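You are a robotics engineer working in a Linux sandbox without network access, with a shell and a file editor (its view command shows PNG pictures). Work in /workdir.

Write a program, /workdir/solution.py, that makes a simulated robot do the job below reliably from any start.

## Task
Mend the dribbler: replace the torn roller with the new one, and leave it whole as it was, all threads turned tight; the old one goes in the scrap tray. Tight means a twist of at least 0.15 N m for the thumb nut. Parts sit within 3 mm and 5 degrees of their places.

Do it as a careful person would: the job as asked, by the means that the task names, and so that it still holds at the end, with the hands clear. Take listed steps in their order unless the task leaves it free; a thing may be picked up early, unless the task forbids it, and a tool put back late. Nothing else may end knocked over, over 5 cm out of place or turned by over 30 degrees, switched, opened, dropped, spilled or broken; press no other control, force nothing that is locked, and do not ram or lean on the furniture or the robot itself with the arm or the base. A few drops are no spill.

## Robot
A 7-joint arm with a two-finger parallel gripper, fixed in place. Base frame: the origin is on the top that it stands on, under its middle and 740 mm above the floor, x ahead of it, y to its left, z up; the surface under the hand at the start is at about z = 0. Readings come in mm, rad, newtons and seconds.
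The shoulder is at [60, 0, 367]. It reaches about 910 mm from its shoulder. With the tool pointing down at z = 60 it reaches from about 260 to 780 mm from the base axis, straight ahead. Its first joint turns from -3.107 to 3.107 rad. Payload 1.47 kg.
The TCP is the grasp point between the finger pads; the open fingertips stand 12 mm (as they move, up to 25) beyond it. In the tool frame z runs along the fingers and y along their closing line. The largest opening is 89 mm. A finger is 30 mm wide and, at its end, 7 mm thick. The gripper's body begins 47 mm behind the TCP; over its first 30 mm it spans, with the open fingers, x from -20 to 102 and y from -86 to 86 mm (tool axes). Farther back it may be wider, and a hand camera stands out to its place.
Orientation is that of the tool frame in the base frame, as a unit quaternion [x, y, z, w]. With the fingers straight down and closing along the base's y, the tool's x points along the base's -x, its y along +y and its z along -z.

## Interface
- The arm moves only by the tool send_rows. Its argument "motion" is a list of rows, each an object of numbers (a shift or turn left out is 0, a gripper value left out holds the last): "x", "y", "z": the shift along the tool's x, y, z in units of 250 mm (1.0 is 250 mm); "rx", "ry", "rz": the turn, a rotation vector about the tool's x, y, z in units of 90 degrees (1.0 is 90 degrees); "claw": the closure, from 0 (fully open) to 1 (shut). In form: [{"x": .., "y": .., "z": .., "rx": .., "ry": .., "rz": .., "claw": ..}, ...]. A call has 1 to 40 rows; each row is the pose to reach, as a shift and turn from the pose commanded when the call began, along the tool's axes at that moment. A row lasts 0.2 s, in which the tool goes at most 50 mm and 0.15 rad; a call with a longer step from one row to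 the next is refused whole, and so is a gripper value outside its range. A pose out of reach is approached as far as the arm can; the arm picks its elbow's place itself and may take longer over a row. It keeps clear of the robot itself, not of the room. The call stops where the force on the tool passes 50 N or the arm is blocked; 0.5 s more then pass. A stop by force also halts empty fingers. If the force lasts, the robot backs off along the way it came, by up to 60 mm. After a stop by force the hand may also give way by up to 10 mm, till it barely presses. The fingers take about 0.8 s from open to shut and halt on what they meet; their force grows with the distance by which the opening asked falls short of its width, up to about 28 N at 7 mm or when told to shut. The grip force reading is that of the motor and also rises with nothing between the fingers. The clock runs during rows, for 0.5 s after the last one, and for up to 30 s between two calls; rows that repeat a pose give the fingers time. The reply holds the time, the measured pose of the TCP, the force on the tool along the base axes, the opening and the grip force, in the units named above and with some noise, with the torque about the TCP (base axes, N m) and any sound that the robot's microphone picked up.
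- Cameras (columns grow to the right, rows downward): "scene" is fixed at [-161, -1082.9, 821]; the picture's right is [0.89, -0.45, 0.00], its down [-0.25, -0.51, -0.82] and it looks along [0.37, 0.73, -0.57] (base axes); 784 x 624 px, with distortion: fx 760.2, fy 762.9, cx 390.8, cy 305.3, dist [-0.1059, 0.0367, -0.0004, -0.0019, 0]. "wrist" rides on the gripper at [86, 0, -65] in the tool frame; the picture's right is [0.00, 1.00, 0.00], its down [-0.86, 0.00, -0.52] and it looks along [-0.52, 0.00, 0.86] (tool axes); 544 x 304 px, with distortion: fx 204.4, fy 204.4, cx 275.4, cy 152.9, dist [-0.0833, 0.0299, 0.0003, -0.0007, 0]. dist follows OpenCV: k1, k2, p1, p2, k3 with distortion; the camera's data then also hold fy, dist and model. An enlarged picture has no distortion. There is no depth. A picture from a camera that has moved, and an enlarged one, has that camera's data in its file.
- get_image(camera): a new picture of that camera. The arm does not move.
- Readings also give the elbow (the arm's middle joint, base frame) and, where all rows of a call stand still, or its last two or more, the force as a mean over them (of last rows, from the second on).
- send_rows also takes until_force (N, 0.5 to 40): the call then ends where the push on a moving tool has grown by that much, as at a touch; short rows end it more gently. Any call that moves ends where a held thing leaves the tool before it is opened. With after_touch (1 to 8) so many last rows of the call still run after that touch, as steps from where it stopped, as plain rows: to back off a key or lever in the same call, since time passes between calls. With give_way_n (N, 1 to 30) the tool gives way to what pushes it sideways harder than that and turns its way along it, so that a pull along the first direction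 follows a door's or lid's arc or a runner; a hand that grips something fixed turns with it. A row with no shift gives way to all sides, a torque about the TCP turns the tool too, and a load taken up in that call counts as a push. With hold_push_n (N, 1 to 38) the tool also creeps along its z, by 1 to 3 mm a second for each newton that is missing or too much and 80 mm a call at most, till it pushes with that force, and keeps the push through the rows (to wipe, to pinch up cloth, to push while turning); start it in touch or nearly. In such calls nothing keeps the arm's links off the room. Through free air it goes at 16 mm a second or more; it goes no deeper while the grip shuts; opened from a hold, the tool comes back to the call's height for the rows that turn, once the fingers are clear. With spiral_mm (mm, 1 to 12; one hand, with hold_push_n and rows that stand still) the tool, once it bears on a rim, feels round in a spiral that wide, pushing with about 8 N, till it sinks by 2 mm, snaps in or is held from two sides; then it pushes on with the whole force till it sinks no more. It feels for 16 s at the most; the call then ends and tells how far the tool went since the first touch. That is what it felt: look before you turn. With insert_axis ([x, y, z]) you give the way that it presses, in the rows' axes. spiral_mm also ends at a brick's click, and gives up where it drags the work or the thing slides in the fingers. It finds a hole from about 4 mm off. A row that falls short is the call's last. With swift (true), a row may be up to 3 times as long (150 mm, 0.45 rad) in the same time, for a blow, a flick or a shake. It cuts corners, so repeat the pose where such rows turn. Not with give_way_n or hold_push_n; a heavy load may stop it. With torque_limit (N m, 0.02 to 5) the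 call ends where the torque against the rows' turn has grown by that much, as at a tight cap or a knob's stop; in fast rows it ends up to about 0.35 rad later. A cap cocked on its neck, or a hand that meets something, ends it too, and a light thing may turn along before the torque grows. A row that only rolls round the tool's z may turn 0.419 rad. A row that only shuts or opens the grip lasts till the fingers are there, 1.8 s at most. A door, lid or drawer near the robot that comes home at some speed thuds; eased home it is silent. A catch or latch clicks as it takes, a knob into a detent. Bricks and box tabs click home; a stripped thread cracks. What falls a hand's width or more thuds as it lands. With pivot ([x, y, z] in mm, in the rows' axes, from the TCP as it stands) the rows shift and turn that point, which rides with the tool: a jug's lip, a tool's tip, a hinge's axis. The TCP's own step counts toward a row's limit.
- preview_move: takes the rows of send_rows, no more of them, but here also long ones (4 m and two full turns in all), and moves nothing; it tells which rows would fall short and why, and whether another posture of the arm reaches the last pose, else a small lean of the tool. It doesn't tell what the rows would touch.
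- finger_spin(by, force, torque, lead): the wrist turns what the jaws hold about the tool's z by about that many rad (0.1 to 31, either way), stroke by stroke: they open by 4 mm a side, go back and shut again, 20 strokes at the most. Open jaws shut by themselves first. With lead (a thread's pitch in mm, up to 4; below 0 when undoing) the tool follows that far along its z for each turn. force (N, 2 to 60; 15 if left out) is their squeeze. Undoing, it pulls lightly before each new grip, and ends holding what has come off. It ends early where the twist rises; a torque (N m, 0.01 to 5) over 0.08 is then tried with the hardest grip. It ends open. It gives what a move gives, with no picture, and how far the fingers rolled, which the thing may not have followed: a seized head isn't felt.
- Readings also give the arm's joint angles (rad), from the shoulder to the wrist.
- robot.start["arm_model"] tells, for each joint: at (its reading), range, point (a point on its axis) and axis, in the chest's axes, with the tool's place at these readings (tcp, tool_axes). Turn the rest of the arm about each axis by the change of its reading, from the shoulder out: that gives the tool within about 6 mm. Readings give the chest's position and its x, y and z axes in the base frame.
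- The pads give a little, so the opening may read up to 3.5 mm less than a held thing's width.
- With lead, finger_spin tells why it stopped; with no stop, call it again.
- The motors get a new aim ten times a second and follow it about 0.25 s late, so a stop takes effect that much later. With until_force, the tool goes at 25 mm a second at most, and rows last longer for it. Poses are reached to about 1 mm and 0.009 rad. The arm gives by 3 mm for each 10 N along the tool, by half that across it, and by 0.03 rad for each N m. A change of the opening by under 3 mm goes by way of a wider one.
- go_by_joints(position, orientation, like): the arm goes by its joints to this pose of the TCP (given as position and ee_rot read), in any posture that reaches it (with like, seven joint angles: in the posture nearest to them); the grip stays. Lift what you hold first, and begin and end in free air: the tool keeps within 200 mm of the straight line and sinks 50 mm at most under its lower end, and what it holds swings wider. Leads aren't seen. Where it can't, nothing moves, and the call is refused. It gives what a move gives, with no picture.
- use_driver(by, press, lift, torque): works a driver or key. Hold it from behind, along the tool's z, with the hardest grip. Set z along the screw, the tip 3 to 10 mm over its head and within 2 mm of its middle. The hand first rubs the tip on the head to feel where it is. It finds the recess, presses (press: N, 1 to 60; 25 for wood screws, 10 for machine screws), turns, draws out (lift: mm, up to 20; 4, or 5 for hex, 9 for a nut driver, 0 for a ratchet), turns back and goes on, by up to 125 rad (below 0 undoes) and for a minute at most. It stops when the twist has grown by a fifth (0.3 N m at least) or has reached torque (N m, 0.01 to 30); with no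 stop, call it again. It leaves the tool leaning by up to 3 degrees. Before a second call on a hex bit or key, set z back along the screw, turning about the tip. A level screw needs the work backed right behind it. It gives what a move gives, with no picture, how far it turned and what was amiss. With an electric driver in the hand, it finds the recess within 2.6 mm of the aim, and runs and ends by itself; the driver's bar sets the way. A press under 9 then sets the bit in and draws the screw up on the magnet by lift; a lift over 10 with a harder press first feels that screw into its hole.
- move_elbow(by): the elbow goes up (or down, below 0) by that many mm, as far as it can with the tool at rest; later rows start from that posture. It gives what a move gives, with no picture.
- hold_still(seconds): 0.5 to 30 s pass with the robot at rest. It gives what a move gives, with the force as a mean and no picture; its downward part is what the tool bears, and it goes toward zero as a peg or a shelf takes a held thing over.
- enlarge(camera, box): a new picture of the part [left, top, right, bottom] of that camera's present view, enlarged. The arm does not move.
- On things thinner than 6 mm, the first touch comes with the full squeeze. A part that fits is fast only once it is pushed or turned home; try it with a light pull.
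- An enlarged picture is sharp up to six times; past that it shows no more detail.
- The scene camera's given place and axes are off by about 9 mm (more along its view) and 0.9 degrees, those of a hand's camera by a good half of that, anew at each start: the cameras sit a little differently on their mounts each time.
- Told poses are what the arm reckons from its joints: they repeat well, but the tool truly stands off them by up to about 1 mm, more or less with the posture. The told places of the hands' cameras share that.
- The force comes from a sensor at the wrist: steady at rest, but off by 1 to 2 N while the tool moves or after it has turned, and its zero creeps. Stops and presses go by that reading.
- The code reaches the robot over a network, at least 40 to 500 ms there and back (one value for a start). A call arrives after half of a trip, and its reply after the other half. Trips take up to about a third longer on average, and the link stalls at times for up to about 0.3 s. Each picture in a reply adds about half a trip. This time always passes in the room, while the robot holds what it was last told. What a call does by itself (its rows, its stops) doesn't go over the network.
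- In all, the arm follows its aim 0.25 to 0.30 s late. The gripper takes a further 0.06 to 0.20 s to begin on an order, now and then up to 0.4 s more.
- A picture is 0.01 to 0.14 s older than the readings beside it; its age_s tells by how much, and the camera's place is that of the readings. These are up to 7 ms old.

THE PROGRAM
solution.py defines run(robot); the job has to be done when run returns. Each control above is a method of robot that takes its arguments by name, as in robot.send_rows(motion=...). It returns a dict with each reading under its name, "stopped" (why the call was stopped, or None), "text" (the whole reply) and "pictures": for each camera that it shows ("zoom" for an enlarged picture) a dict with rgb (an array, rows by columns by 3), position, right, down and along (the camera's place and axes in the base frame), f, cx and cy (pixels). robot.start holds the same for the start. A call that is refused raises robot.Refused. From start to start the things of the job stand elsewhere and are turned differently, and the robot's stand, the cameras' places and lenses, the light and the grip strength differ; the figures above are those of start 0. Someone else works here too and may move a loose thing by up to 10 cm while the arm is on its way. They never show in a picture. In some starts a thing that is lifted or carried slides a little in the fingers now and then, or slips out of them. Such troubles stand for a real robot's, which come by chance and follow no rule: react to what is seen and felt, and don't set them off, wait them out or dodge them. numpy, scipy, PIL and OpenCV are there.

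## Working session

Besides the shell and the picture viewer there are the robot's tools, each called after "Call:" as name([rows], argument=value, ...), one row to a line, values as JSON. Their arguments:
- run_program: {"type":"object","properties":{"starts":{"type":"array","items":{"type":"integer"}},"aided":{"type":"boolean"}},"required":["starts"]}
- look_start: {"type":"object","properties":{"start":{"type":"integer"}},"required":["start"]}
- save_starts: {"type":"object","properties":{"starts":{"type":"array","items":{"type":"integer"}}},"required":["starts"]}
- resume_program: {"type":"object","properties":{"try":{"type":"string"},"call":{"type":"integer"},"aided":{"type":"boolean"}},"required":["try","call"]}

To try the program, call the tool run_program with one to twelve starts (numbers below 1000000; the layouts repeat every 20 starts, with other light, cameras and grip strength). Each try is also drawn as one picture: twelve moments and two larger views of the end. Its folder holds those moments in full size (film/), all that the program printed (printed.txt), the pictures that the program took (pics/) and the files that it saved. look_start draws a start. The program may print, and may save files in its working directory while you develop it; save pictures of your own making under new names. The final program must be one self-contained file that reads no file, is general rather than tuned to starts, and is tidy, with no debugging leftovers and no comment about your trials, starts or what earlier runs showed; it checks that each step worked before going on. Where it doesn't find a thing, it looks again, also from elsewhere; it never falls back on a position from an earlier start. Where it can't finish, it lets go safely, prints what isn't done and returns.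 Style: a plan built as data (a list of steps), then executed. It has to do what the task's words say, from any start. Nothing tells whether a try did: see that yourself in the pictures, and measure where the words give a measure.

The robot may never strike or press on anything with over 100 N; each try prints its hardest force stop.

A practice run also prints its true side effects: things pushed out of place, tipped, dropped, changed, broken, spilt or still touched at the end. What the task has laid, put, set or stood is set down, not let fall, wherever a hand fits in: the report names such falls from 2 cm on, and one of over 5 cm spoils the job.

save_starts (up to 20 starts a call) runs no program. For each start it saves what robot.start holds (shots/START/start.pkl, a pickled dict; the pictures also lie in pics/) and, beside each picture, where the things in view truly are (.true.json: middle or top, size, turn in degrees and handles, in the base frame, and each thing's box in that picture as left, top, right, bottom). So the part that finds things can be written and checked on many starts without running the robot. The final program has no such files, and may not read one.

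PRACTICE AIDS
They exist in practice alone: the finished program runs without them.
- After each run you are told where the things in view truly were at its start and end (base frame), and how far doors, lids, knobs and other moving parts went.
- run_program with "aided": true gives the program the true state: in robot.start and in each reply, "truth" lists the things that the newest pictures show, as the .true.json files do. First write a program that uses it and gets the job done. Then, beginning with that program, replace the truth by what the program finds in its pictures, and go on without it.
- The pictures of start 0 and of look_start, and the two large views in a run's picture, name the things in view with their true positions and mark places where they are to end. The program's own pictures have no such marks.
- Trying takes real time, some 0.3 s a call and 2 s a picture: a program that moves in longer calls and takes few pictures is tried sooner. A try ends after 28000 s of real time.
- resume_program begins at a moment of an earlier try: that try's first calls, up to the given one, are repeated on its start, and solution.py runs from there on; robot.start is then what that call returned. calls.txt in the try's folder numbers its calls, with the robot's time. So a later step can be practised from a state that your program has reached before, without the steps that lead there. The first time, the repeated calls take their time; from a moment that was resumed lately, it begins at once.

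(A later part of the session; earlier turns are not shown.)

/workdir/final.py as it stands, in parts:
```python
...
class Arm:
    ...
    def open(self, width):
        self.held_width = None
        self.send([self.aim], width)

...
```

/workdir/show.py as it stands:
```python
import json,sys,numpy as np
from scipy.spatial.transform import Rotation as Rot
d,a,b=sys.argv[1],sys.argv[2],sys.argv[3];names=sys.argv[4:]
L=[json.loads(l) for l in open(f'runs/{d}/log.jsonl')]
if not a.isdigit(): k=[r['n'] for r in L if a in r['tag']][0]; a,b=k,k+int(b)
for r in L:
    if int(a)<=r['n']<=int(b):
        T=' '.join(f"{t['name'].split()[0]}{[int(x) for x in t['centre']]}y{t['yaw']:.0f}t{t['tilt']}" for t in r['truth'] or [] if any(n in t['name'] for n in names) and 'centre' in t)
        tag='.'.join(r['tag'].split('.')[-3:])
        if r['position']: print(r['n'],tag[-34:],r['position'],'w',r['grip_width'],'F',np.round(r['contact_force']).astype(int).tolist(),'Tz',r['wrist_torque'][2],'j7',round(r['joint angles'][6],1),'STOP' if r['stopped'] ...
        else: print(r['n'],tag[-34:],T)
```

```bash
cd /workdir; python3 show.py 029_start468 128 182 torn | cut -c1-210; awk '$1>=150 && $1<=169' runs/029_start468/match.txt | head -60
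```

```text
128 park.set_down.travel [-18.5, -281.2, 154.9] w 37.2 F [0, 0, 0] Tz 0.01 j7 0.0  torn[170, -325, 49]y-90t0 
129 park.set_down.to_height [-18.1, -280.8, 59.9] w 37.2 F [0, 0, 0] Tz 0.02 j7 -0.0  torn[170, -325, 49]y-90t0 
130 set_down.feel_to.to_height [-18.2, -281.6, 24.9] w 37.2 F [0, 0, 0] Tz 0.0 j7 -0.0 STOP torn[170, -325, 49]y-90t0 
131 park.set_down.open [-17.6, -281.0, 24.7] w 52.7 F [0, 0, 0] Tz -0.01 j7 -0.0  torn[170, -325, 49]y-90t0 
132 park.set_down.to_height [-17.6, -280.9, 62.9] w 52.7 F [0, 0, 0] Tz -0.01 j7 -0.0  torn[170, -325, 49]y-90t0 
133 park.sight.zoom torn[170, -325, 49]y-90t0
134 take_mounted.travel.to_height [-17.5, -280.6, 155.0] w 52.7 F [0, 0, 0] Tz -0.01 j7 0.0  torn[170, -325, 49]y-90t0 
135 take.take_mounted.travel [169.2, -325.1, 154.7] w 36.0 F [0, 0, 0] Tz -0.03 j7 0.3  torn[170, -325, 49]y-90t0 
136 take.take_mounted.to_height [170.2, -325.8, 113.1] w 36.0 F [0, 0, 0] Tz -0.03 j7 0.4  torn[170, -325, 49]y-90t0 
137 close_on.feel_to.to_height [170.0, -326.0, 79.8] w 36.0 F [0, 0, 0] Tz -0.01 j7 0.5  torn[170, -325, 49]y-90t0 
138 take_mounted.close_on.grip [169.9, -326.1, 80.0] w 20.1 F [0, 0, 1] Tz 0.0 j7 0.5  torn[170, -325, 49]y-90t0 
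139 take_mounted.lift.to_height [170.0, -325.9, 166.5] w 20.1 F [0, 0, 0] Tz 0.0 j7 0.3  torn[170, -325, 136]y-90t0 
140 take_mounted.lift.to_height [170.1, -326.1, 189.7] w 20.1 F [0, 0, 0] Tz 0.0 j7 0.3  torn[170, -325, 159]y-90t0 
141 spoil.set_down.travel [51.1, -544.7, 188.8] w 20.1 F [0, 0, 0] Tz -0.08 j7 -1.8  torn[50, -545, 158]y18t0 
142 spoil.set_down.to_height [51.4, -545.1, 94.0] w 20.1 F [0, 0, -1] Tz -0.07 j7 -1.8  torn[50, -545, 63]y18t1 
143 set_down.feel_to.to_height [51.6, -544.5, 58.8] w 20.1 F [0, 1, 1] Tz 0.01 j7 -1.8 STOP torn[50, -545, 28]y18t1 
144 spoil.set_down.open [51.5, -544.7, 58.8] w 36.0 F [0, 0, 0] Tz 0.01 j7 -1.8  torn[50, -544, 28]y18t0 
145 spoil.set_down.to_height [51.5, -544.8, 106.2] w 36.0 F [0, 0, 0] Tz 0.0 j7 -1.8  torn[50, -544, 28]y18t0 
146 spoil.travel.to_height [51.5, -544.3, 155.7] w 36.0 F [0, 0, 0] Tz 0.0 j7 -1.8  torn[50, -544, 28]y18t0 
147 spoil.travel [50.7, -545.2, 155.5] w 36.0 F [0, 0, 0] Tz 0.0 j7 -1.8  torn[50, -544, 28]y18t0 
148 spoil [49.8, -544.2, 155.3] w 36.0 F [0, 0, 0] Tz 0.05 j7 -2.3  torn[50, -544, 28]y18t0 
149 spoil [37.2, -549.3, 152.8] w 36.0 F [0, 0, -1] Tz 0.08 j7 -2.3  torn[50, -544, 28]y18t0 
150 spoil.to_height [36.5, -549.9, 45.2] w 36.0 F [0, 0, 0] Tz 0.03 j7 -2.4  torn[50, -544, 28]y18t0 
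151 spoil.grip [36.9, -548.7, 45.0] w 20.1 F [0, 0, 0] Tz 0.06 j7 -2.4  torn[50, -544, 28]y18t0 
152 spoil.to_height [36.7, -549.8, 90.1] w 20.1 F [0, 0, -1] Tz 0.04 j7 -2.4  torn[50, -545, 73]y18t0 
153 spoil [36.7, -549.8, 90.6] w 20.1 F [0, 0, 0] Tz 0.01 j7 -1.3  torn[20, -555, 77]y153t90 
154 spoil.feel_to.to_height [36.5, -549.5, 29.3] w 20.1 F [0, 0, 1] Tz 0.0 j7 -1.2 STOP torn[20, -555, 15]y139t90 
155 spoil.open [36.4, -549.5, 29.2] w 36.0 F [0, 0, 0] Tz 0.0 j7 -1.2  torn[18, -554, 10]y-72t90 
156 spoil.to_height [37.3, -549.9, 155.2] w 36.0 F [0, 0, 0] Tz 0.01 j7 -1.3  torn[18, -554, 10]y-72t90 
157 spoil [37.6, -550.0, 154.8] w 36.0 F [0, 0, 0] Tz 0.0 j7 -2.0  torn[18, -554, 10]y-72t90 
158 spoil.tilt_of.rest [37.2, -549.9, 154.8] w 36.0 F [0, 0, 0] Tz 0.0 j7 -2.0  torn[18, -554, 10]y-72t90 
159 examine.look_round.travel [142.4, -345.2, 154.9] w 60.1 F [0, 0, 0] Tz 0.01 j7 -2.0  torn[18, -554, 10]y-72t90 
160 examine.look_round.zoom torn[18, -554, 10]y-72t90
161 examine.look_round.travel [142.4, -346.2, 154.6] w 60.1 F [0, 0, 0] Tz 0.05 j7 0.0  torn[18, -554, 10]y-72t90 
162 examine.look_round.zoom torn[18, -554, 10]y-72t90
163 examine.look_round.travel [142.2, -345.9, 154.8] w 60.1 F [-1, 0, -1] Tz 0.27 j7 2.0  torn[18, -554, 10]y-72t90 
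164 examine.look_round.zoom torn[18, -554, 10]y-72t90
165 search.view_from_above.travel [141.8, -346.0, 300.4] w 60.1 F [0, 0, 0] Tz 0.04 j7 0.1  torn[18, -554, 10]y-72t90 
166 search.view_from_above.look torn[18, -554, 10]y-72t90
167 search.finder.zoom torn[18, -554, 10]y-72t90
168 look_round.travel.to_height [142.8, -345.6, 344.8] w 60.1 F [0, 0, 0] Tz 0.04 j7 0.1  torn[18, -554, 10]y-72t90 
169 examine.look_round.travel [481.7, -63.4, 345.6] w 60.1 F [0, 0, 0] Tz 0.03 j7 -1.3  torn[18, -554, 10]y-72t90 
170 examine.look_round.travel [574.8, 13.5, 345.6] w 60.1 F [0, 0, -1] Tz 0.09 j7 -1.8 STOP torn[18, -554, 10]y-72t90 
171 recover.open [571.2, 11.9, 341.5] w 70.7 F [-8, -1, -3] Tz 0.13 j7 -1.8  torn[18, -554, 10]y-72t90 
172 examine.look_round.travel [579.2, 17.8, 296.6] w 62.9 F [-8, -1, 2] Tz 0.18 j7 -1.9 STOP torn[18, -554, 10]y-72t90 
173 recover.open [574.5, 17.3, 296.0] w 73.5 F [-11, -2, -4] Tz 0.19 j7 -1.9  torn[18, -554, 10]y-72t90 
174 examine.look_round.travel [578.5, 17.9, 295.5] w 64.8 F [0, 0, -2] Tz 0.09 j7 -1.9 STOP torn[18, -554, 10]y-72t90 
175 recover.open [575.9, 17.7, 292.0] w 75.6 F [-7, -1, -4] Tz 0.18 j7 -1.9  torn[18, -554, 10]y-72t90 
176 examine.look_round.travel [579.1, 17.4, 291.9] w 69.8 F [-1, 1, -1] Tz 0.1 j7 -1.9 STOP torn[18, -554, 10]y-72t90 
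177 recover.open [576.2, 16.5, 286.7] w 80.0 F [-9, -2, -4] Tz 0.15 j7 -1.9  torn[18, -554, 10]y-72t90 
178 examine.look_round.travel [579.1, 16.7, 288.7] w 60.1 F [-1, 0, -1] Tz 0.11 j7 -1.9 STOP torn[18, -554, 10]y-72t90 
179 recover.open [578.6, 17.1, 288.7] w 74.4 F [-3, 0, -2] Tz 0.12 j7 -1.9  torn[18, -554, 10]y-72t90 
180 examine.look_round.travel [582.7, 20.6, 273.3] w 59.5 F [0, 0, -2] Tz 0.11 j7 -1.9 STOP torn[18, -554, 10]y-72t90 
181 recover.open [580.9, 19.8, 278.3] w 70.7 F [-6, -2, -3] Tz 0.18 j7 -1.9  torn[18, -554, 10]y-72t90 
182 withdraw.open [578.2, 18.7, 275.0] w 81.5 F [-6, -1, -3] Tz 0.19 j7 -1.9  torn[18, -554, 10]y-72t90 
164 80 near [ 142.5 -345.4   11.5] d [ 9.6 -2.9] yaw 0.0 q 0.16
164 80 near [ 152.2 -348.4   11.5] d [-0.2 -0.3] yaw 0.0 q 0.14
164 134 near [ 142.5 -345.4   11.5] d [-10.   -1.5] yaw 270.0 q 0.33
164 134 near [ 132.6 -346.9   11.5] d [-0.2  0.1] yaw 270.4 q 0.29
164 134 near [ 132.6 -376.9   11.5] d [-5.1  4.2] yaw 449.8 q 0.33
167 80 near [612.5  52.1   0. ] d [0.2 6.7] yaw 0.0 q 0.01
167 80 near [612.7  58.8   0. ] d [0.2 0.5] yaw 0.0 q 0.01
167 134 near [612.5  52.1   0. ] d [-11.9   3.3] yaw 269.7 q 0.65
167 134 near [600.6  55.3   0. ] d [-0.   1.3] yaw 269.7 q 0.60
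167 134 near [600.5  25.3   0. ] d [0.  9.4] yaw 449.8 q 0.59
```

```bash
cd /workdir; ls runs/029_start468 | sed -n 1,70p | tr '\n' ' '; cat room.py; cat mapchk.py; cat leaf.py
```

```text
calls.txt film film.png log.jsonl match.txt p002_find_dribbler.look.json p002_find_dribbler.look.png p003_find_dribbler.confirm_dribbler.zoom.json p003_find_dribbler.confirm_dribbler.zoom.png p006_measure_dribbler.look.json p006_measure_dribbler.look.png p008_measure_dribbler.look.json p008_measure_dribbler.look.png p010_measure_dribbler.look.json p010_measure_dribbler.look.png p011_measure_dribbler.confirm_dribbler.zoom.json p011_measure_dribbler.confirm_dribbler.zoom.png p014_measure_dribbler.zoom.json p014_measure_dribbler.zoom.png p017_measure_dribbler.zoom.json p017_measure_dribbler.zoom.png p020_measure_dribbler.zoom.json p020_measure_dribbler.zoom.png p023_measure_dribbler.zoom.json p023_measure_dribbler.zoom.png p025_survey.search_part.search.view_from_above.look.json p025_survey.search_part.search.view_from_above.look.png p026_survey.search_part.search.finder.zoom.json p026_survey.search_part.search.finder.zoom.png p107_park.sight.zoom.json p107_park.sight.zoom.png p120_park.sight.zoom.json p120_park.sight.zoom.png p133_park.sight.zoom.json p133_park.sight.zoom.png p160_scrap._e.examine.look_round.zoom.json p160_scrap._e.examine.look_round.zoom.png p162_scrap._e.examine.look_round.zoom.json p162_scrap._e.examine.look_round.zoom.png p164_scrap._e.examine.look_round.zoom.json p164_scrap._e.examine.look_round.zoom.png p166_scrap._e.examine.search_part.search.view_from_above.look.json p166_scrap._e.examine.search_part.search.view_from_above.look.png p167_scrap._e.examine.search_part.search.finder.zoom.json p167_scrap._e.examine.search_part.search.finder.zoom.png p188_spoil.take.take_loose.approach.sight.zoom.json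 p188_spoil.take.take_loose.approach.sight.zoom.png p190_spoil.take.take_loose.approach.sight.zoom.json p190_spoil.take.take_loose.approach.sight.zoom.png p194_spoil.take.take_loose.sight.zoom.json p194_spoil.take.take_loose.sight.zoom.png p210_fit.bring.take.take_loose.approach.sight.zoom.json p210_fit.bring.take.take_loose.approach.sight.zoom.png p212_fit.bring.take.take_loose._e.examine.look_round.zoom.json p212_fit.bring.take.take_loose._e.examine.look_round.zoom.png p214_fit.bring.take.take_loose._e.examine.look_round.zoom.json p214_fit.bring.take.take_loose._e.examine.look_round.zoom.png p216_fit.bring.take.take_loose._e.examine.look_round.zoom.json p216_fit.bring.take.take_loose._e.examine.look_round.zoom.png p233_fit.bring.take.take_loose._e.examine.look_round.zoom.json p233_fit.bring.take.take_loose._e.examine.look_round.zoom.png p235_fit.bring.take.take_loose._e.examine.look_round.zoom.json p235_fit.bring.take.take_loose._e.examine.look_round.zoom.png p237_fit.bring.take.take_loose._e.examine.look_round.zoom.json p237_fit.bring.take.take_loose._e.examine.look_round.zoom.png p239_fit.bring.take.take_loose._e.examine.search_part.search.view_from_above.look.json p239_fit.bring.take.take_loose._e.examine.search_part.search.view_from_above.look.png p240_fit.bring.take.take_loose._e.examine.search_part.search.finder.zoom.json p240_fit.bring.take.take_loose._e.examine.search_part.search.finder.zoom.png p242_fit.bring.take.take_loose._e.examine.look_round.zoom.json import glob,json,pickle,sys,types,numpy as np,cv2,time
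from final import *
from leaf import views_of
st=pickle.load(open('shots/0/start.pkl','rb'))
def jobs():
    done=set()
    for d in sorted(glob.glob('runs/01[457]_*'),reverse=True):
        n=int(d.split('start')[1])%20
        if n in done: continue
        try: vs,T,dr=views_of(d)
        except Exception as e: continue
        done.add(n)
        j=Job(types.SimpleNamespace(start=st)); j.dribbler=dr; j.table=Table(vs,dr)
        L=[json.loads(l) for l in open(d+'/log.jsonl')]
        tr=[t for r in L[:60] for t in r['truth'] or [] if t['name']=='scrap tray'][0]
        j.tray=Pose(np.array(tr.get('centre',tr.get('top')),float)*FLAT,np.radians(tr['yaw']))
        j.loose[NEW]=Lie(NEW,np.array(T['new roller']['centre'])*FLAT,0.)
        for p in (NUT,PLATE,GEAR):
            s=j.free_spot(p); j.loose[p]=Lie(p,s-p.length/2*heading(dr.yaw),dr.yaw)
        yield n,j
if __name__=='__main__':
    ims=[]
    for n,j in sorted(jobs(),key=lambda p:p[0]):
        h=np.maximum(j.heights(None),0); im=cv2.applyColorMap(np.clip(np.sqrt(h)*16,0,255).astype(np.uint8),cv2.COLORMAP_VIRIDIS); im[j.table.wall]=im[j.table.wall]//2+60
        def px(p): c=(p-j.table.points[0,0])/4; return int(c[1]),int(c[0])
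        out=[]
        for p,s in ((NUT,FALLEN[NUT][1]),(PLATE,FALLEN[PLATE][1]),(GEAR,FALLEN[GEAR][1]),(NEW,FALLEN[NEW][0])):
            t=time.time()
            try:
                l=j.turning_place(p,s); cv2.line(im,px(l.place),px(l.place-250*heading(l.yaw)),(0,0,255),1); cv2.circle(im,px(l.place),3,(255,255,255),-1)
                out.append((round(j.arm.radius(l.place)),round(wrap(l.yaw-j.arm.outward(l.place)),1)))
            except Failure as e: out.append(None)
        cv2.circle(im,px(j.arm.shoulder),4,(0,255,255),-1); cv2.putText(im,str(n),(3,15),0,0.6,(255,255,255)); ims.append(im)
        print(n,[o and (int(o[0]),float(o[1])) for o in out],'%.1fs'%(time.time()-t))
    while len(ims)%5: ims.append(ims[0]*0)
    cv2.imwrite('m.png',np.vstack([np.hstack(ims[i:i+5]) for i in range(0,len(ims),5)]))
import glob,json,sys,numpy as np,cv2
from final import *
from vis0 import load
def table_of(d):
    L=[json.loads(l) for l in open(d+'/log.jsonl')]
    fix=np.array(json.load(open(sorted(glob.glob(d+'/p*survey*.json'))[0]))['fix'])
    fs=sorted(glob.glob(d+'/p*measure_dribbler.look.png'))
    fs=fs[:2] if '015' in d or int(d.split('/')[-1][:3])>15 else fs[-2:]
    views=[View(load(f)[0],fix) for f in fs]
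    T={t['name']:t for r in L[:40] for t in r['truth'] or [] if 'centre' in t}
    a,b=np.array(T['drive gear']['centre'],float),np.array(T['thumb nut']['centre'],float)
    dr=Pose(a*FLAT,bearing(b-a))
    return Table(views,dr),T,dr
if __name__=='__main__':
    ims=[]
    for d in sorted(glob.glob(sys.argv[1])):
        t,T,dr=table_of(d); lf=T['leaflet']
        if not ims: print(lf)
        im=cv2.applyColorMap((t.fixed*0.9).astype(np.uint8),cv2.COLORMAP_JET); im[~t.seen]//=2
        c=np.array(lf['centre'],float); R=turned(np.radians(lf['yaw'])); h=np.array(lf['size'])/2
        P=np.array([c+R@[sx*h[0],sy*h[1],0] for sx,sy in((1,1),(1,-1),(-1,-1),(-1,1))])
        q=((P-t.points[0,0])[:,:2]/t.CELL)[:,::-1]
        cv2.polylines(im,[q.round().astype(np.int32)],True,(255,255,255)); cv2.putText(im,d[-3:],(2,12),0,.4,(255,255,255))
        ims.append(im)
    while len(ims)%4: ims.append(0*ims[0])
    cv2.imwrite('/tmp/m.png',np.vstack([np.hstack(ims[i:i+4]) for i in range(0,len(ims),4)]))
import glob,json,sys,time,numpy as np,cv2
from final import *
from vis0 import load
def views_of(d):
    L=[json.loads(l) for l in open(d+'/log.jsonl')]
    fix=np.array(json.load(open(sorted(glob.glob(d+'/p*survey*.json'))[0]))['fix'])
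    fs=sorted(glob.glob(d+'/p*measure_dribbler.look.png'))
    fs=fs[:2] if int(d.split('/')[-1][:3])>=15 else fs[-2:]
    T={t['name']:t for r in L[:60] for t in r['truth'] or [] if 'centre' in t}
    a,b=np.array(T['drive gear']['centre'],float),np.array(T['thumb nut']['centre'],float)
    return [View(load(f)[0],fix) for f in fs],T,Pose(a*FLAT,bearing(b-a))
def LEAF(run=134,top=265,half=210):
    return np.vstack([line([-half,0,0],[half,0,0],32),line([-half,run,top],[half,run,top],16)]+[line([s*half,0,0],[s*half,run,top],24) for s in(1,-1)])
if __name__=='__main__':
    ims=[]
    for d in ['runs/015_start210','runs/015_start207','runs/015_start202']:
        vs,T,dr=views_of(d); lf=T['leaflet']; R=turned(np.radians(lf['yaw'])); c=np.array(lf['centre'])*FLAT+R@[0,-96.5,0]
        for v in vs:
            im=v.picture['rgb'][:,:,::-1].copy()
            for p in v.project(c+LEAF()[:,:3]@R.T): cv2.circle(im,tuple(np.clip(p,-999,2000).round().astype(int).tolist()),1,(0,255,0),-1)
            ims.append(im)
    cv2.imwrite('/tmp/m.png',np.vstack([np.hstack(ims[i:i+2]) for i in range(0,len(ims),2)]))
    for d in sorted(glob.glob('runs/01[345]*')):
        vs,T,dr=views_of(d); lf=T['leaflet']; R=turned(np.radians(lf['yaw'])); c=np.array(lf['centre'])*FLAT+R@[0,-96.5,0]
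        print(d[-7:],np.round((c-dr.place)@turned(dr.yaw))[:2],round(np.degrees(wrap(np.radians(lf['yaw'])-dr.yaw))),end='; ')
```

```bash
cd /workdir; python3 mont.py /tmp/m.png 2 1100 runs/029_start468/p006*.png runs/029_start468/p008*.png runs/029_start468/p166*.png runs/029_start468/p167*.png; cat mont.py
```

```text
import sys,numpy as np
from PIL import Image
def mont(files,out,cols=2,w=None):
    ims=[Image.open(f).convert('RGB') for f in files]
    if w: ims=[i.resize((w,int(i.height*w/i.width)),Image.LANCZOS) for i in ims]
    W=max(i.width for i in ims);H=max(i.height for i in ims)
    rows=(len(ims)+cols-1)//cols
    M=Image.new('RGB',(W*cols,H*rows))
    for k,i in enumerate(ims): M.paste(i,((k%cols)*W,(k//cols)*H))
    M.save(out)
if __name__=='__main__':
    mont(sys.argv[4:],sys.argv[1],int(sys.argv[2]),int(sys.argv[3]) or None)
```

View /tmp/m.png

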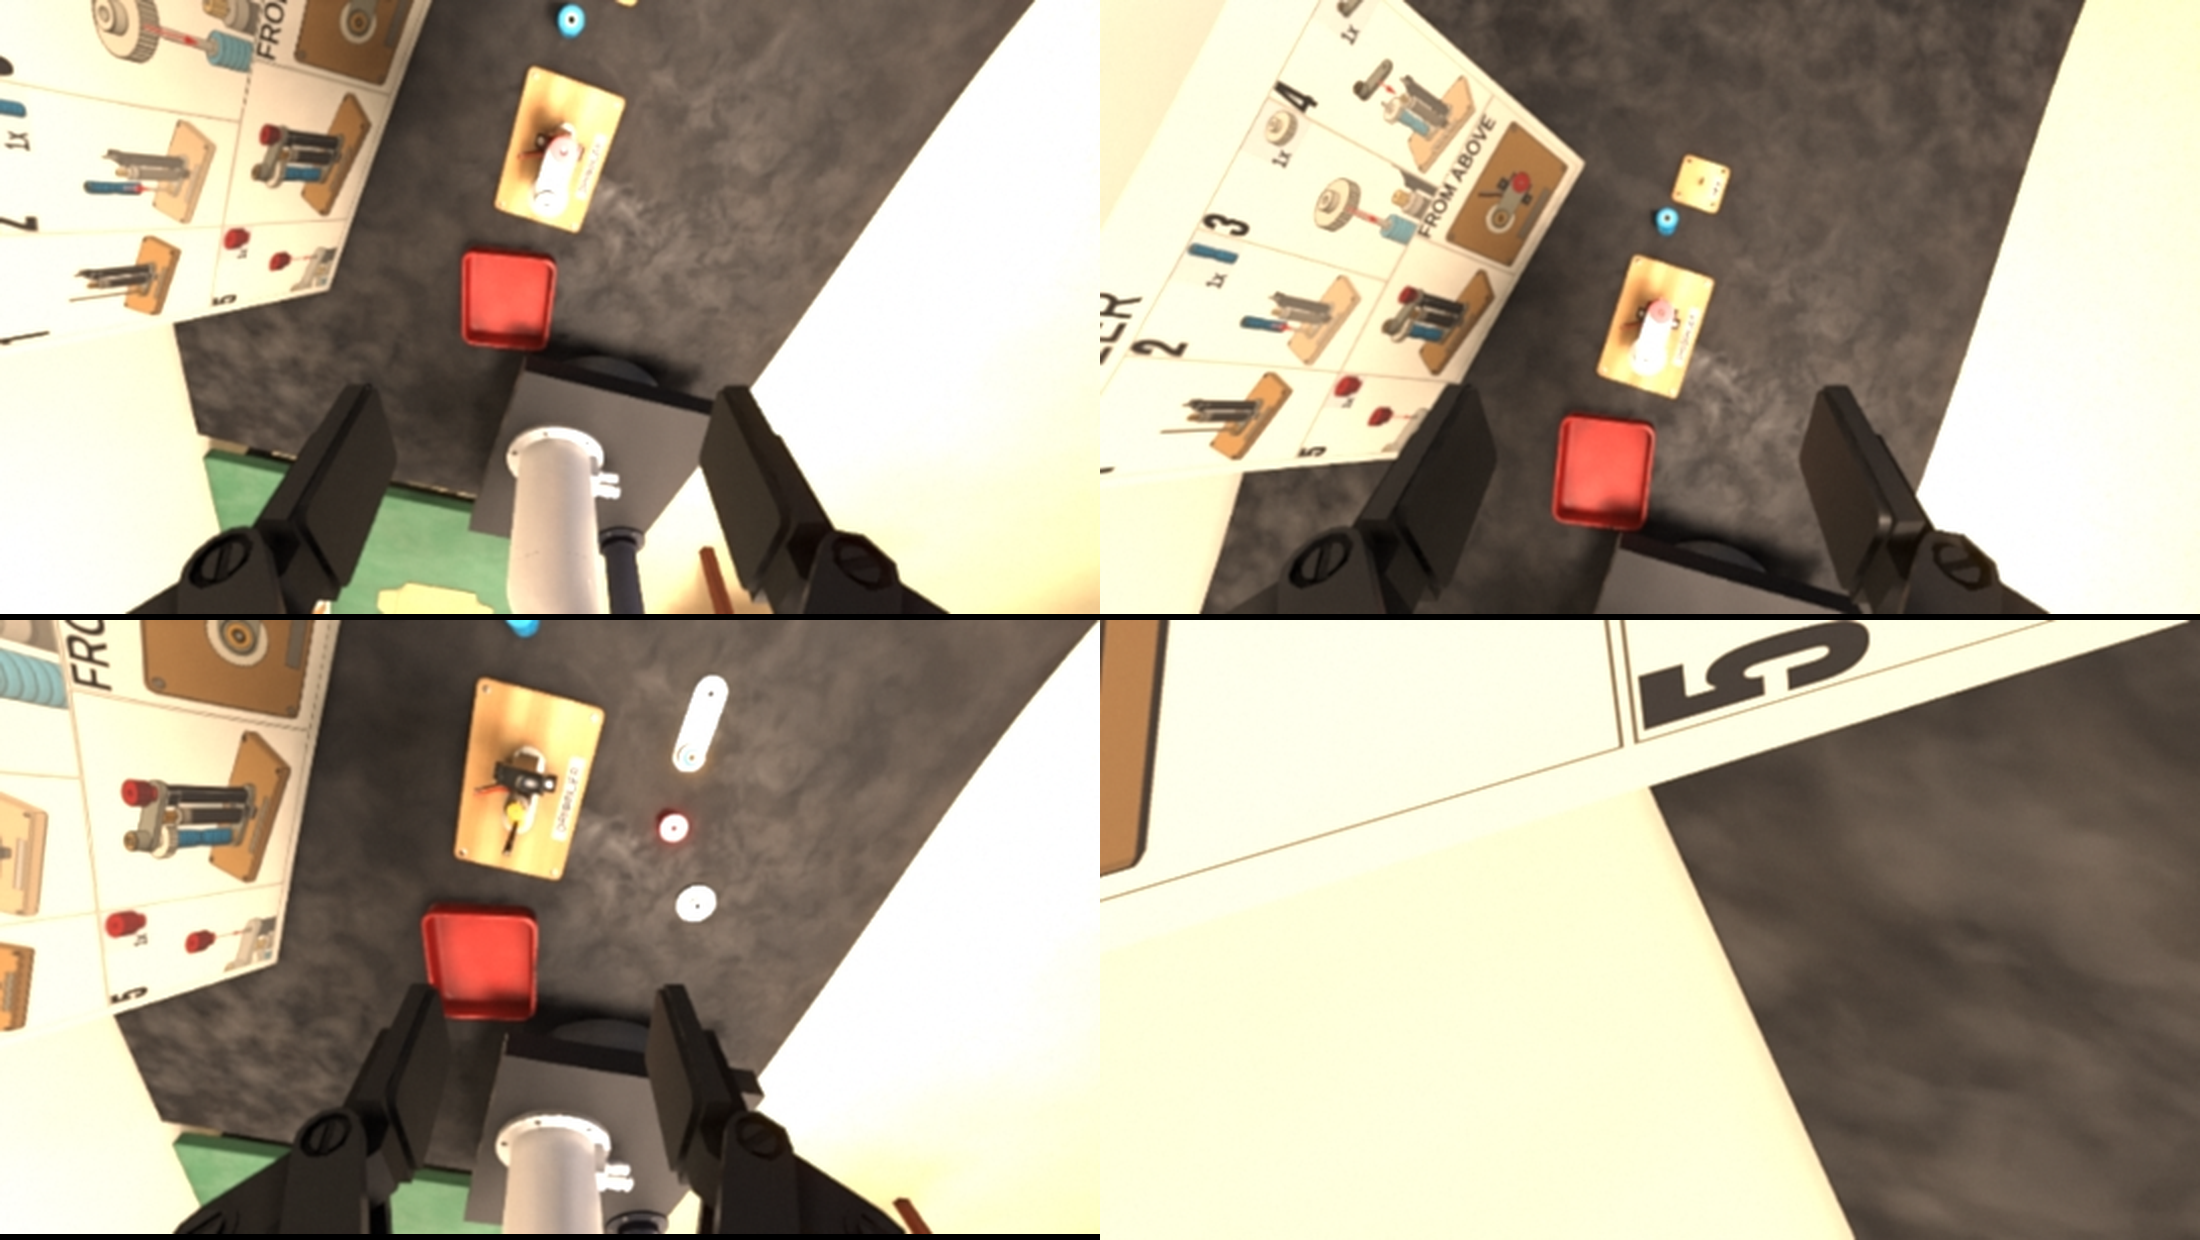

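```bash
cd /workdir; cat nutturn.py; python3 - <<'E'
import json,numpy as np
L=[json.loads(l) for l in open('runs/029_start468/log.jsonl')]
for r in L:
    if r['n']>=742 and r['n']<=830 and r['position']:
        t=[t for t in r['truth'] or [] if 'nut' in t['name']]
        print(r['n'],'.'.join(r['tag'].split('.')[-3:])[-36:],r['position'][2],'w',r['grip_width'],'F',np.round(r['contact_force']).astype(int).tolist(),'T',r['wrist_torque'],'j7',round(r['joint angles'][6],2),(r['stopped'] or '')[:18],[{k:v for k,v in x.items() if k in('yaw',)} for x in t], [x['centre'][2] for x in t if 'centre' in x])
E
```

```text
import json,glob,sys,numpy as np
for d in sorted(glob.glob(sys.argv[1])):
    L=[json.loads(l) for l in open(d+'/log.jsonl')]
    def ny(r):
        t=[t for t in r['truth'] if t['name']=='thumb nut']
        return t[0]['yaw'] if t else np.nan
    def tot(key,sg=1):
        return sum((sg*(ny(a)-ny(b))+20)%360-20 for a,b in zip(L[:-1],L[1:]) if key in b['tag'])
    S=[k for k,r in enumerate(L) if 'start_nut.roll' in r['tag']]
    if not S: print(d[-8:],'no nut');continue
    st=(ny(L[S[-1]-1])-ny(L[S[-1]])+20)%360-20
    print(d[-8:],'undo',tot('unscrew',-1),'start',st,'down',tot('run_down'),'tight',tot('tighten'),'sum',st+tot('run_down')+tot('tighten'),[ (r['opt']['torque_limit'],r['wrist_torque'][2],bool(r['stopped'])) for r in L if 'tighten' in r['tag'] and 'torque_limit' in r['opt']])
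742 bring.hold_over.travel 159.2 w 23.9 F [0, 0, 0] T [0.02, 0.06, -0.06] j7 -2.2  [{'yaw': -56.0}] [137.0]
743 bring.check_hold.rest 159.2 w 23.9 F [0, 0, 0] T [0.0, 0.04, -0.06] j7 -2.2  [{'yaw': -56.0}] [137.0]
745 bring.hold_over.travel 159.2 w 23.9 F [0, 0, 0] T [0.01, 0.05, -0.06] j7 -2.2  [{'yaw': -56.0}] [137.0]
746 start_nut.lower_on_pin.to_height 141.4 w 23.9 F [0, 0, 0] T [-0.02, 0.08, -0.06] j7 -2.21  [{'yaw': -56.0}] [119.0]
747 lower_on_pin.feel_to.to_height 131.1 w 23.9 F [0, 0, 0] T [-0.09, -0.02, -0.01] j7 -2.22 stopped in row 4:  [{'yaw': -56.0}] [108.0]
748 start_nut.to_height 131.1 w 23.9 F [-2, -1, 3] T [-0.07, -0.01, 0.02] j7 -2.22  [{'yaw': -56.0}] [108.0]
749 start_nut.roll 130.7 w 23.9 F [-1, -1, 1] T [0.0, -0.13, 0.09] j7 0.57 stopped in row 8:  [{'yaw': 138.0}] [108.0]
750 start_nut.to_height 130.7 w 23.9 F [-1, 0, 0] T [0.02, -0.14, 0.11] j7 0.57  [{'yaw': 138.0}] [108.0]
751 start_nut.comes_free.to_height 130.8 w 23.9 F [1, -4, -8] T [-0.06, -0.16, 0.1] j7 0.57  [{'yaw': 138.0}] [108.0]
752 start_nut.comes_free.to_height 130.7 w 23.9 F [0, 0, 0] T [0.02, -0.11, 0.11] j7 0.57  [{'yaw': 138.0}] [108.0]
753 start_nut.open 130.7 w 33.5 F [0, 0, 0] T [0.04, -0.11, 0.09] j7 0.57  [{'yaw': 138.0}] [108.0]
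754 regrip_nut.wind_to.roll 130.8 w 33.5 F [0, 0, 0] T [0.04, 0.0, -0.01] j7 -2.13  [{'yaw': 138.0}] [108.0]
755 run_down_nut.regrip_nut 129.5 w 33.5 F [0, 0, 0] T [0.0, 0.03, 0.0] j7 -2.12  [{'yaw': 138.0}] [108.0]
756 run_down_nut.regrip_nut.grip 129.5 w 23.9 F [0, 0, 0] T [0.01, 0.04, -0.01] j7 -2.12  [{'yaw': 138.0}] [108.0]
757 run_down_nut.shift 129.5 w 23.9 F [0, 0, 0] T [0.01, 0.0, -0.01] j7 -2.12  [{'yaw': 138.0}] [108.0]
758 run_down_nut.roll 129.2 w 23.9 F [-1, 0, 0] T [0.07, -0.18, 0.1] j7 0.74 stopped in row 8:  [{'yaw': -31.0}] [108.0]
759 run_down_nut.open 129.1 w 34.1 F [-1, 0, 0] T [0.07, -0.21, 0.11] j7 0.74  [{'yaw': -31.0}] [108.0]
760 regrip_nut.wind_to.roll 128.5 w 34.1 F [0, 0, -1] T [0.02, -0.04, 0.0] j7 -0.35  [{'yaw': -31.0}] [108.0]
761 tighten_nut.twist_nut.regrip_nut 125.4 w 34.1 F [0, 0, 0] T [0.01, -0.03, 0.02] j7 -0.36  [{'yaw': -31.0}] [108.0]
762 twist_nut.regrip_nut.grip 125.3 w 23.9 F [-1, 0, 0] T [-0.01, -0.01, 0.02] j7 -0.36  [{'yaw': -31.0}] [108.0]
763 tighten_nut.twist_nut.roll 125.2 w 23.9 F [0, 0, 0] T [0.03, -0.11, 0.07] j7 0.38  [{'yaw': -76.0}] [108.0]
764 tighten_nut.twist_nut.open 125.1 w 34.4 F [0, 0, 0] T [0.01, -0.1, 0.06] j7 0.38  [{'yaw': -76.0}] [108.0]
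765 regrip_nut.wind_to.roll 125.1 w 34.4 F [0, 0, 0] T [-0.02, -0.02, 0.0] j7 -0.36  [{'yaw': -76.0}] [108.0]
766 tighten_nut.twist_nut.regrip_nut 125.0 w 34.4 F [0, 0, 0] T [-0.02, -0.01, -0.01] j7 -0.36  [{'yaw': -76.0}] [108.0]
767 twist_nut.regrip_nut.grip 125.0 w 23.9 F [0, 0, 0] T [0.0, -0.02, -0.01] j7 -0.36  [{'yaw': -76.0}] [108.0]
768 tighten_nut.twist_nut.roll 124.9 w 23.9 F [-1, 0, 0] T [0.0, -0.13, 0.08] j7 0.38  [{'yaw': -121.0}] [108.0]
769 tighten_nut.twist_nut.open 124.7 w 34.4 F [0, 0, 0] T [0.02, -0.09, 0.07] j7 0.38  [{'yaw': -121.0}] [108.0]
770 regrip_nut.wind_to.roll 125.0 w 34.4 F [0, 0, 0] T [0.0, 0.0, 0.0] j7 -0.36  [{'yaw': -121.0}] [108.0]
771 tighten_nut.twist_nut.regrip_nut 125.2 w 34.4 F [0, 0, 0] T [0.04, 0.04, 0.0] j7 -0.36  [{'yaw': -121.0}] [108.0]
772 twist_nut.regrip_nut.grip 125.2 w 23.9 F [-1, -1, 0] T [0.05, 0.04, 0.0] j7 -0.36  [{'yaw': -121.0}] [108.0]
773 tighten_nut.twist_nut.roll 125.2 w 23.9 F [0, 0, 0] T [-0.03, -0.05, 0.03] j7 -0.17  [{'yaw': -132.0}] [108.0]
774 tighten_nut.twist_nut.open 125.2 w 34.4 F [0, 0, 0] T [-0.01, -0.04, 0.01] j7 -0.17  [{'yaw': -132.0}] [108.0]
775 regrip_nut.wind_to.roll 124.8 w 34.4 F [0, 0, 0] T [-0.05, 0.01, -0.02] j7 -2.13  [{'yaw': -132.0}] [108.0]
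776 tighten_nut.run_down_nut.regrip_nut 129.6 w 34.4 F [0, 0, 0] T [-0.01, 0.02, -0.02] j7 -2.12  [{'yaw': -132.0}] [108.0]
777 run_down_nut.regrip_nut.grip 129.3 w 23.9 F [0, 1, 0] T [0.04, 0.05, -0.01] j7 -2.12  [{'yaw': -132.0}] [108.0]
778 tighten_nut.run_down_nut.shift 129.3 w 23.9 F [-1, 0, 0] T [0.01, 0.01, -0.02] j7 -2.12  [{'yaw': -132.0}] [108.0]
779 tighten_nut.run_down_nut.roll 129.0 w 23.9 F [-1, 0, 0] T [0.03, -0.15, 0.11] j7 0.76 stopped in row 9:  [{'yaw': 56.0}] [107.0]
780 tighten_nut.run_down_nut.open 128.9 w 34.1 F [-1, 0, 0] T [0.0, -0.2, 0.12] j7 0.76  [{'yaw': 56.0}] [107.0]
781 recover.open 128.9 w 45.9 F [-1, 0, 0] T [-0.01, -0.18, 0.12] j7 0.76  [{'yaw': 56.0}] [107.0]
782 recover.to_height 154.8 w 45.9 F [0, 0, 0] T [0.04, -0.15, 0.12] j7 0.86  [{'yaw': 56.0}] [107.0]
783 twist_nut.regrip_nut.travel 154.9 w 36.0 F [0, 0, 0] T [0.01, -0.03, 0.01] j7 -0.46  [{'yaw': 56.0}] [107.0]
784 regrip_nut.wind_to.roll 155.0 w 36.0 F [0, 0, 0] T [-0.03, 0.0, 0.01] j7 -0.4  [{'yaw': 56.0}] [107.0]
785 tighten_nut.twist_nut.regrip_nut 125.2 w 36.0 F [0, 0, 0] T [0.03, 0.01, 0.01] j7 -0.49  [{'yaw': 56.0}] [107.0]
786 twist_nut.regrip_nut.grip 125.3 w 23.6 F [1, 1, 0] T [0.01, -0.02, 0.03] j7 -0.49  [{'yaw': 56.0}] [107.0]
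787 tighten_nut.twist_nut.roll 125.1 w 23.6 F [0, 0, 0] T [0.01, -0.1, 0.08] j7 0.25  [{'yaw': 12.0}] [107.0]
788 tighten_nut.twist_nut.open 125.1 w 33.5 F [0, 0, 0] T [0.02, -0.08, 0.06] j7 0.25  [{'yaw': 12.0}] [107.0]
789 regrip_nut.wind_to.roll 124.9 w 33.5 F [0, 0, 0] T [-0.01, -0.02, 0.01] j7 -0.37  [{'yaw': 12.0}] [107.0]
790 tighten_nut.twist_nut.regrip_nut 125.0 w 33.5 F [0, 0, 0] T [-0.03, -0.01, 0.0] j7 -0.36  [{'yaw': 12.0}] [107.0]
791 twist_nut.regrip_nut.grip 125.1 w 23.9 F [0, 0, 0] T [-0.01, -0.03, 0.0] j7 -0.36  [{'yaw': 12.0}] [107.0]
792 tighten_nut.twist_nut.roll 125.0 w 23.9 F [0, 0, 0] T [-0.01, -0.07, 0.09] j7 0.37  [{'yaw': -33.0}] [107.0]
793 tighten_nut.twist_nut.open 124.9 w 34.4 F [0, 0, 0] T [0.0, -0.1, 0.07] j7 0.37  [{'yaw': -33.0}] [107.0]
794 regrip_nut.wind_to.roll 125.9 w 34.4 F [0, 0, 0] T [-0.02, 0.01, 0.0] j7 -0.35  [{'yaw': -33.0}] [107.0]
795 tighten_nut.twist_nut.regrip_nut 125.7 w 34.4 F [0, 0, 0] T [0.01, 0.03, 0.0] j7 -0.35  [{'yaw': -33.0}] [107.0]
796 twist_nut.regrip_nut.grip 125.7 w 23.9 F [-1, 0, 0] T [0.0, 0.03, 0.01] j7 -0.35  [{'yaw': -33.0}] [107.0]
797 tighten_nut.twist_nut.roll 125.7 w 23.9 F [0, 0, 0] T [-0.03, -0.04, 0.04] j7 -0.17  [{'yaw': -44.0}] [107.0]
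798 tighten_nut.twist_nut.open 125.7 w 34.4 F [0, 0, 0] T [-0.01, -0.03, 0.02] j7 -0.16  [{'yaw': -45.0}] [107.0]
799 regrip_nut.wind_to.roll 125.5 w 34.4 F [0, 0, 0] T [0.01, 0.02, -0.02] j7 -2.12  [{'yaw': -45.0}] [107.0]
800 tighten_nut.run_down_nut.regrip_nut 129.8 w 34.4 F [0, 0, 0] T [0.0, 0.01, -0.02] j7 -2.11  [{'yaw': -45.0}] [107.0]
801 run_down_nut.regrip_nut.grip 129.6 w 23.9 F [0, 0, 0] T [0.03, 0.05, -0.02] j7 -2.11  [{'yaw': -45.0}] [107.0]
802 tighten_nut.run_down_nut.shift 129.6 w 23.9 F [0, 1, 3] T [0.05, 0.03, -0.02] j7 -2.11  [{'yaw': -45.0}] [107.0]
803 tighten_nut.run_down_nut.roll 129.3 w 23.9 F [-1, 0, 0] T [-0.01, -0.14, 0.11] j7 0.68 stopped in row 8:  [{'yaw': 148.0}] [107.0]
804 tighten_nut.run_down_nut.open 129.2 w 34.1 F [-1, 0, 0] T [0.02, -0.17, 0.11] j7 0.68  [{'yaw': 148.0}] [107.0]
805 recover.open 129.2 w 45.9 F [-1, 0, -1] T [0.03, -0.17, 0.11] j7 0.68  [{'yaw': 148.0}] [107.0]
806 recover.to_height 155.1 w 45.9 F [-1, 0, 0] T [-0.01, -0.18, 0.12] j7 0.79  [{'yaw': 148.0}] [107.0]
807 twist_nut.regrip_nut.travel 155.1 w 36.0 F [0, 0, 0] T [-0.02, 0.0, 0.01] j7 -0.46  [{'yaw': 148.0}] [107.0]
808 regrip_nut.wind_to.roll 155.1 w 36.0 F [0, 0, 0] T [0.02, 0.03, 0.01] j7 -0.41  [{'yaw': 148.0}] [107.0]
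809 tighten_nut.twist_nut.regrip_nut 125.3 w 36.0 F [0, 0, 0] T [-0.01, 0.02, 0.02] j7 -0.52  [{'yaw': 148.0}] [107.0]
810 twist_nut.regrip_nut.grip 125.4 w 23.6 F [1, 1, 0] T [-0.02, -0.04, 0.01] j7 -0.51  [{'yaw': 148.0}] [107.0]
811 tighten_nut.twist_nut.roll 125.3 w 23.6 F [0, 0, 0] T [0.04, -0.1, 0.09] j7 0.22  [{'yaw': 104.0}] [106.0]
812 tighten_nut.twist_nut.open 125.2 w 33.5 F [0, 0, 0] T [0.04, -0.09, 0.07] j7 0.22  [{'yaw': 104.0}] [106.0]
813 regrip_nut.wind_to.roll 125.1 w 33.5 F [0, 0, 0] T [0.0, -0.06, 0.01] j7 -0.37  [{'yaw': 104.0}] [106.0]
814 tighten_nut.twist_nut.regrip_nut 125.1 w 33.5 F [0, 0, 0] T [0.05, -0.02, 0.01] j7 -0.37  [{'yaw': 104.0}] [106.0]
815 twist_nut.regrip_nut.grip 125.1 w 23.9 F [0, 0, 0] T [0.04, -0.02, 0.02] j7 -0.37  [{'yaw': 104.0}] [106.0]
816 tighten_nut.twist_nut.roll 125.0 w 23.9 F [0, -1, 0] T [-0.01, -0.11, 0.08] j7 0.36  [{'yaw': 60.0}] [106.0]
817 tighten_nut.twist_nut.open 126.1 w 33.5 F [0, 0, 0] T [0.04, -0.07, 0.07] j7 0.36  [{'yaw': 60.0}] [106.0]
818 regrip_nut.wind_to.roll 125.6 w 33.5 F [0, 0, 0] T [-0.02, 0.01, 0.0] j7 -0.35  [{'yaw': 60.0}] [106.0]
819 tighten_nut.twist_nut.regrip_nut 125.7 w 33.5 F [0, 0, 0] T [-0.01, -0.01, 0.0] j7 -0.34  [{'yaw': 60.0}] [106.0]
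820 twist_nut.regrip_nut.grip 125.7 w 23.6 F [1, 0, 0] T [0.02, -0.04, 0.02] j7 -0.35  [{'yaw': 59.0}] [106.0]
821 tighten_nut.twist_nut.roll 125.7 w 23.6 F [0, 0, 0] T [0.0, 0.0, 0.03] j7 -0.16  [{'yaw': 48.0}] [106.0]
822 tighten_nut.twist_nut.open 125.7 w 33.5 F [0, 0, 0] T [0.02, -0.01, 0.02] j7 -0.16  [{'yaw': 48.0}] [106.0]
823 regrip_nut.wind_to.roll 125.2 w 33.5 F [0, 0, 0] T [-0.01, 0.05, -0.02] j7 -2.09  [{'yaw': 48.0}] [106.0]
824 tighten_nut.run_down_nut.regrip_nut 129.6 w 33.5 F [0, 0, 0] T [0.01, 0.0, -0.02] j7 -2.08  [{'yaw': 48.0}] [106.0]
825 run_down_nut.regrip_nut.grip 129.4 w 23.6 F [0, 0, 0] T [0.0, 0.03, -0.01] j7 -2.08  [{'yaw': 48.0}] [106.0]
826 tighten_nut.run_down_nut.shift 129.4 w 23.6 F [0, 0, 0] T [0.01, 0.04, -0.01] j7 -2.08  [{'yaw': 48.0}] [106.0]
827 tighten_nut.run_down_nut.roll 129.1 w 23.6 F [0, 0, 0] T [0.07, -0.18, 0.11] j7 0.77 stopped in row 8:  [{'yaw': -123.0}] [106.0]
828 tighten_nut.run_down_nut.open 129.1 w 34.1 F [0, 0, 0] T [0.06, -0.16, 0.13] j7 0.77  [{'yaw': -123.0}] [106.0]
829 recover.open 129.1 w 45.9 F [0, 0, 0] T [0.05, -0.14, 0.13] j7 0.77  [{'yaw': -123.0}] [106.0]
830 recover.to_height 154.8 w 45.9 F [-1, 0, 0] T [0.04, -0.19, 0.13] j7 0.89  [{'yaw': -123.0}] [106.0]
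```

```bash
cd /workdir; cat > strokes.py <<'E'
import json,glob,sys,numpy as np
for d in sorted(glob.glob(sys.argv[1])):
    L=[json.loads(l) for l in open(d+'/log.jsonl')]
    def ny(r):
        t=[t for t in r['truth'] or [] if t['name']=='thumb nut']
        return t[0]['yaw'] if t else np.nan
    S=[k for k,r in enumerate(L) if 'start_nut.roll' in r['tag']]
    if not S: print(d[-8:],'no nut');continue
    tot=0; out=[]
    for k in range(S[-1],len(L)):
        a,b=L[k-1],L[k]
        dy=(ny(a)-ny(b)+20)%360-20
        if np.isfinite(dy): tot+=dy
        if 'torque_limit' in b['opt'] and k>S[-1] and (b['stopped'] or 'twist' in b['tag']):
            out.append(f"{'T' if 'twist_nut' in b['tag'] else 'R'}{b['opt']['torque_limit']}{'!' if b['stopped'] else '_'}{tot:.0f}({b['wrist_torque'][2]-L[k+1]['wrist_torque'][2]:.2f},{b['joint angles'][6]-a['joint angles'][6]:.2f})")
    print(d[-8:],' '.join(out[-9:]),'end',tot)
E
python3 strokes.py 'runs/02[5-9]*'
```

```text
Traceback (most recent call last):
  File "/workdir/strokes.py", line 3, in <module>
    L=[json.loads(l) for l in open(d+'/log.jsonl')]
                              ~~~~^^^^^^^^^^^^^^^^
FileNotFoundError: [Errno 2] No such file or directory: 'runs/025_start232/log.jsonl'
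```

```bash
cd /workdir; python3 strokes.py 'runs/02[6-9]*'
```

```text
Traceback (most recent call last):
  File "/workdir/strokes.py", line 3, in <module>
    L=[json.loads(l) for l in open(d+'/log.jsonl')]
                              ~~~~^^^^^^^^^^^^^^^^
FileNotFoundError: [Errno 2] No such file or directory: 'runs/026_start232/log.jsonl'
```

```bash
cd /workdir; python3 strokes.py 'runs/02[7-9]*'
```

```text
start238 R0.13!2167(-0.09,2.62) T0.22!2182(-0.09,0.39) T0.27_2186(0.14,0.75) T0.2!2187(-0.13,0.01) end 2186.0
start406 R0.13!2159(-0.07,0.76) T0.22!2179(-0.13,0.50) T0.27_2185(0.19,0.70) T0.2!2185(-0.15,0.02) end 2185.0
start420 R0.13!2157(-0.06,2.20) T0.22!2180(-0.13,0.53) T0.27_2186(0.21,0.74) T0.2!2187(-0.06,0.14) end 2187.0
start424 R0.13!2160(-0.07,2.62) T0.22!2179(-0.04,0.39) T0.27!2186(-0.08,0.60) T0.2!2187(-0.10,0.08) end 2187.0
start428 R0.13!2170(-0.09,2.62) T0.22!2180(-0.14,0.36) T0.27_2187(0.19,0.74) T0.2!2187(-0.10,0.01) end 2187.0
start429 R0.13!2171(-0.09,2.50) T0.22!2182(-0.03,0.53) T0.27_2187(0.15,0.69) T0.2!2187(-0.11,0.01) end 2187.0
start433 R0.13!2178(-0.13,2.55) T0.22!2183(-0.15,0.53) T0.27_2187(0.22,0.70) T0.2_2188(0.25,0.14) R0.13!2175(-0.15,0.07) T0.22!2181(-0.13,0.09) T0.27_2186(0.14,0.70) T0.2!2188(-0.09,0.13) end 2188.0
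start434 R0.13!2169(-0.10,2.61) T0.22!2182(-0.14,0.66) T0.27!2184(-0.11,0.22) T0.2!2184(-0.11,0.02) end 2184.0
start435 R0.13!2169(-0.04,2.62) T0.22!2181(-0.09,0.46) T0.27_2186(0.19,0.70) T0.2!2186(-0.10,0.01) end 2186.0
start437 R0.13!2292(-0.12,0.25) T0.22!2301(-0.07,0.32) T0.27_2307(0.13,0.72) T0.2!2307(-0.08,0.02) end 2307.0
start441 R0.13!2169(-0.10,2.72) T0.22_2187(0.20,0.73) T0.27_2191(0.20,0.74) T0.18!2191(-0.15,0.02) end 2191.0
start445 R0.13!2163(-0.08,2.74) T0.22_2181(0.08,0.72) T0.27_2186(0.16,0.69) T0.18!2186(-0.12,0.01) end 2186.0
start450 no nut
start456 no nut
start441 R0.13!2160(-0.06,2.66) T0.22!2181(-0.12,0.38) T0.27_2185(0.14,0.70) T0.18!2185(-0.17,0.03) end 2185.0
start450 R0.13!2179(-0.14,2.91) T0.22!2183(-0.14,0.16) T0.27_2187(0.12,0.73) T0.18!2187(-0.06,0.01) end 2187.0
start456 R0.13!2168(-0.03,2.15) T0.22!2182(-0.09,0.25) T0.27_2187(0.11,0.71) T0.18_2188(0.13,0.18) R0.13!2177(-0.11,0.07) T0.22!2180(-0.07,0.25) T0.27_2187(0.11,0.71) T0.18!2187(-0.16,0.03) end 2187.0
start463 R0.13!2165(-0.06,2.55) T0.22_2185(0.21,0.73) T0.27_2189(0.16,0.73) T0.18!2189(-0.12,0.03) end 2189.0
start468 R0.13!1405(-0.01,2.59) T0.22_1449(0.02,0.71) T0.27_1493(0.00,0.68) T0.18_1504(0.01,0.18) R0.13!1666(-0.01,2.63) T0.22_1710(0.01,0.69) T0.27_1755(-0.03,0.69) T0.18_1766(0.02,0.19) R0.13!1945(0.02,2.97) end 1945.0
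start474 R0.13!2174(-0.12,2.70) T0.22!2184(-0.16,0.35) T0.27_2189(0.20,0.75) T0.18_2189(0.12,0.18) R0.13!2186(-0.17,0.03) T0.22_2190(0.16,0.74) T0.27_2193(0.14,0.74) T0.18!2193(-0.02,0.01) end 2193.0
```

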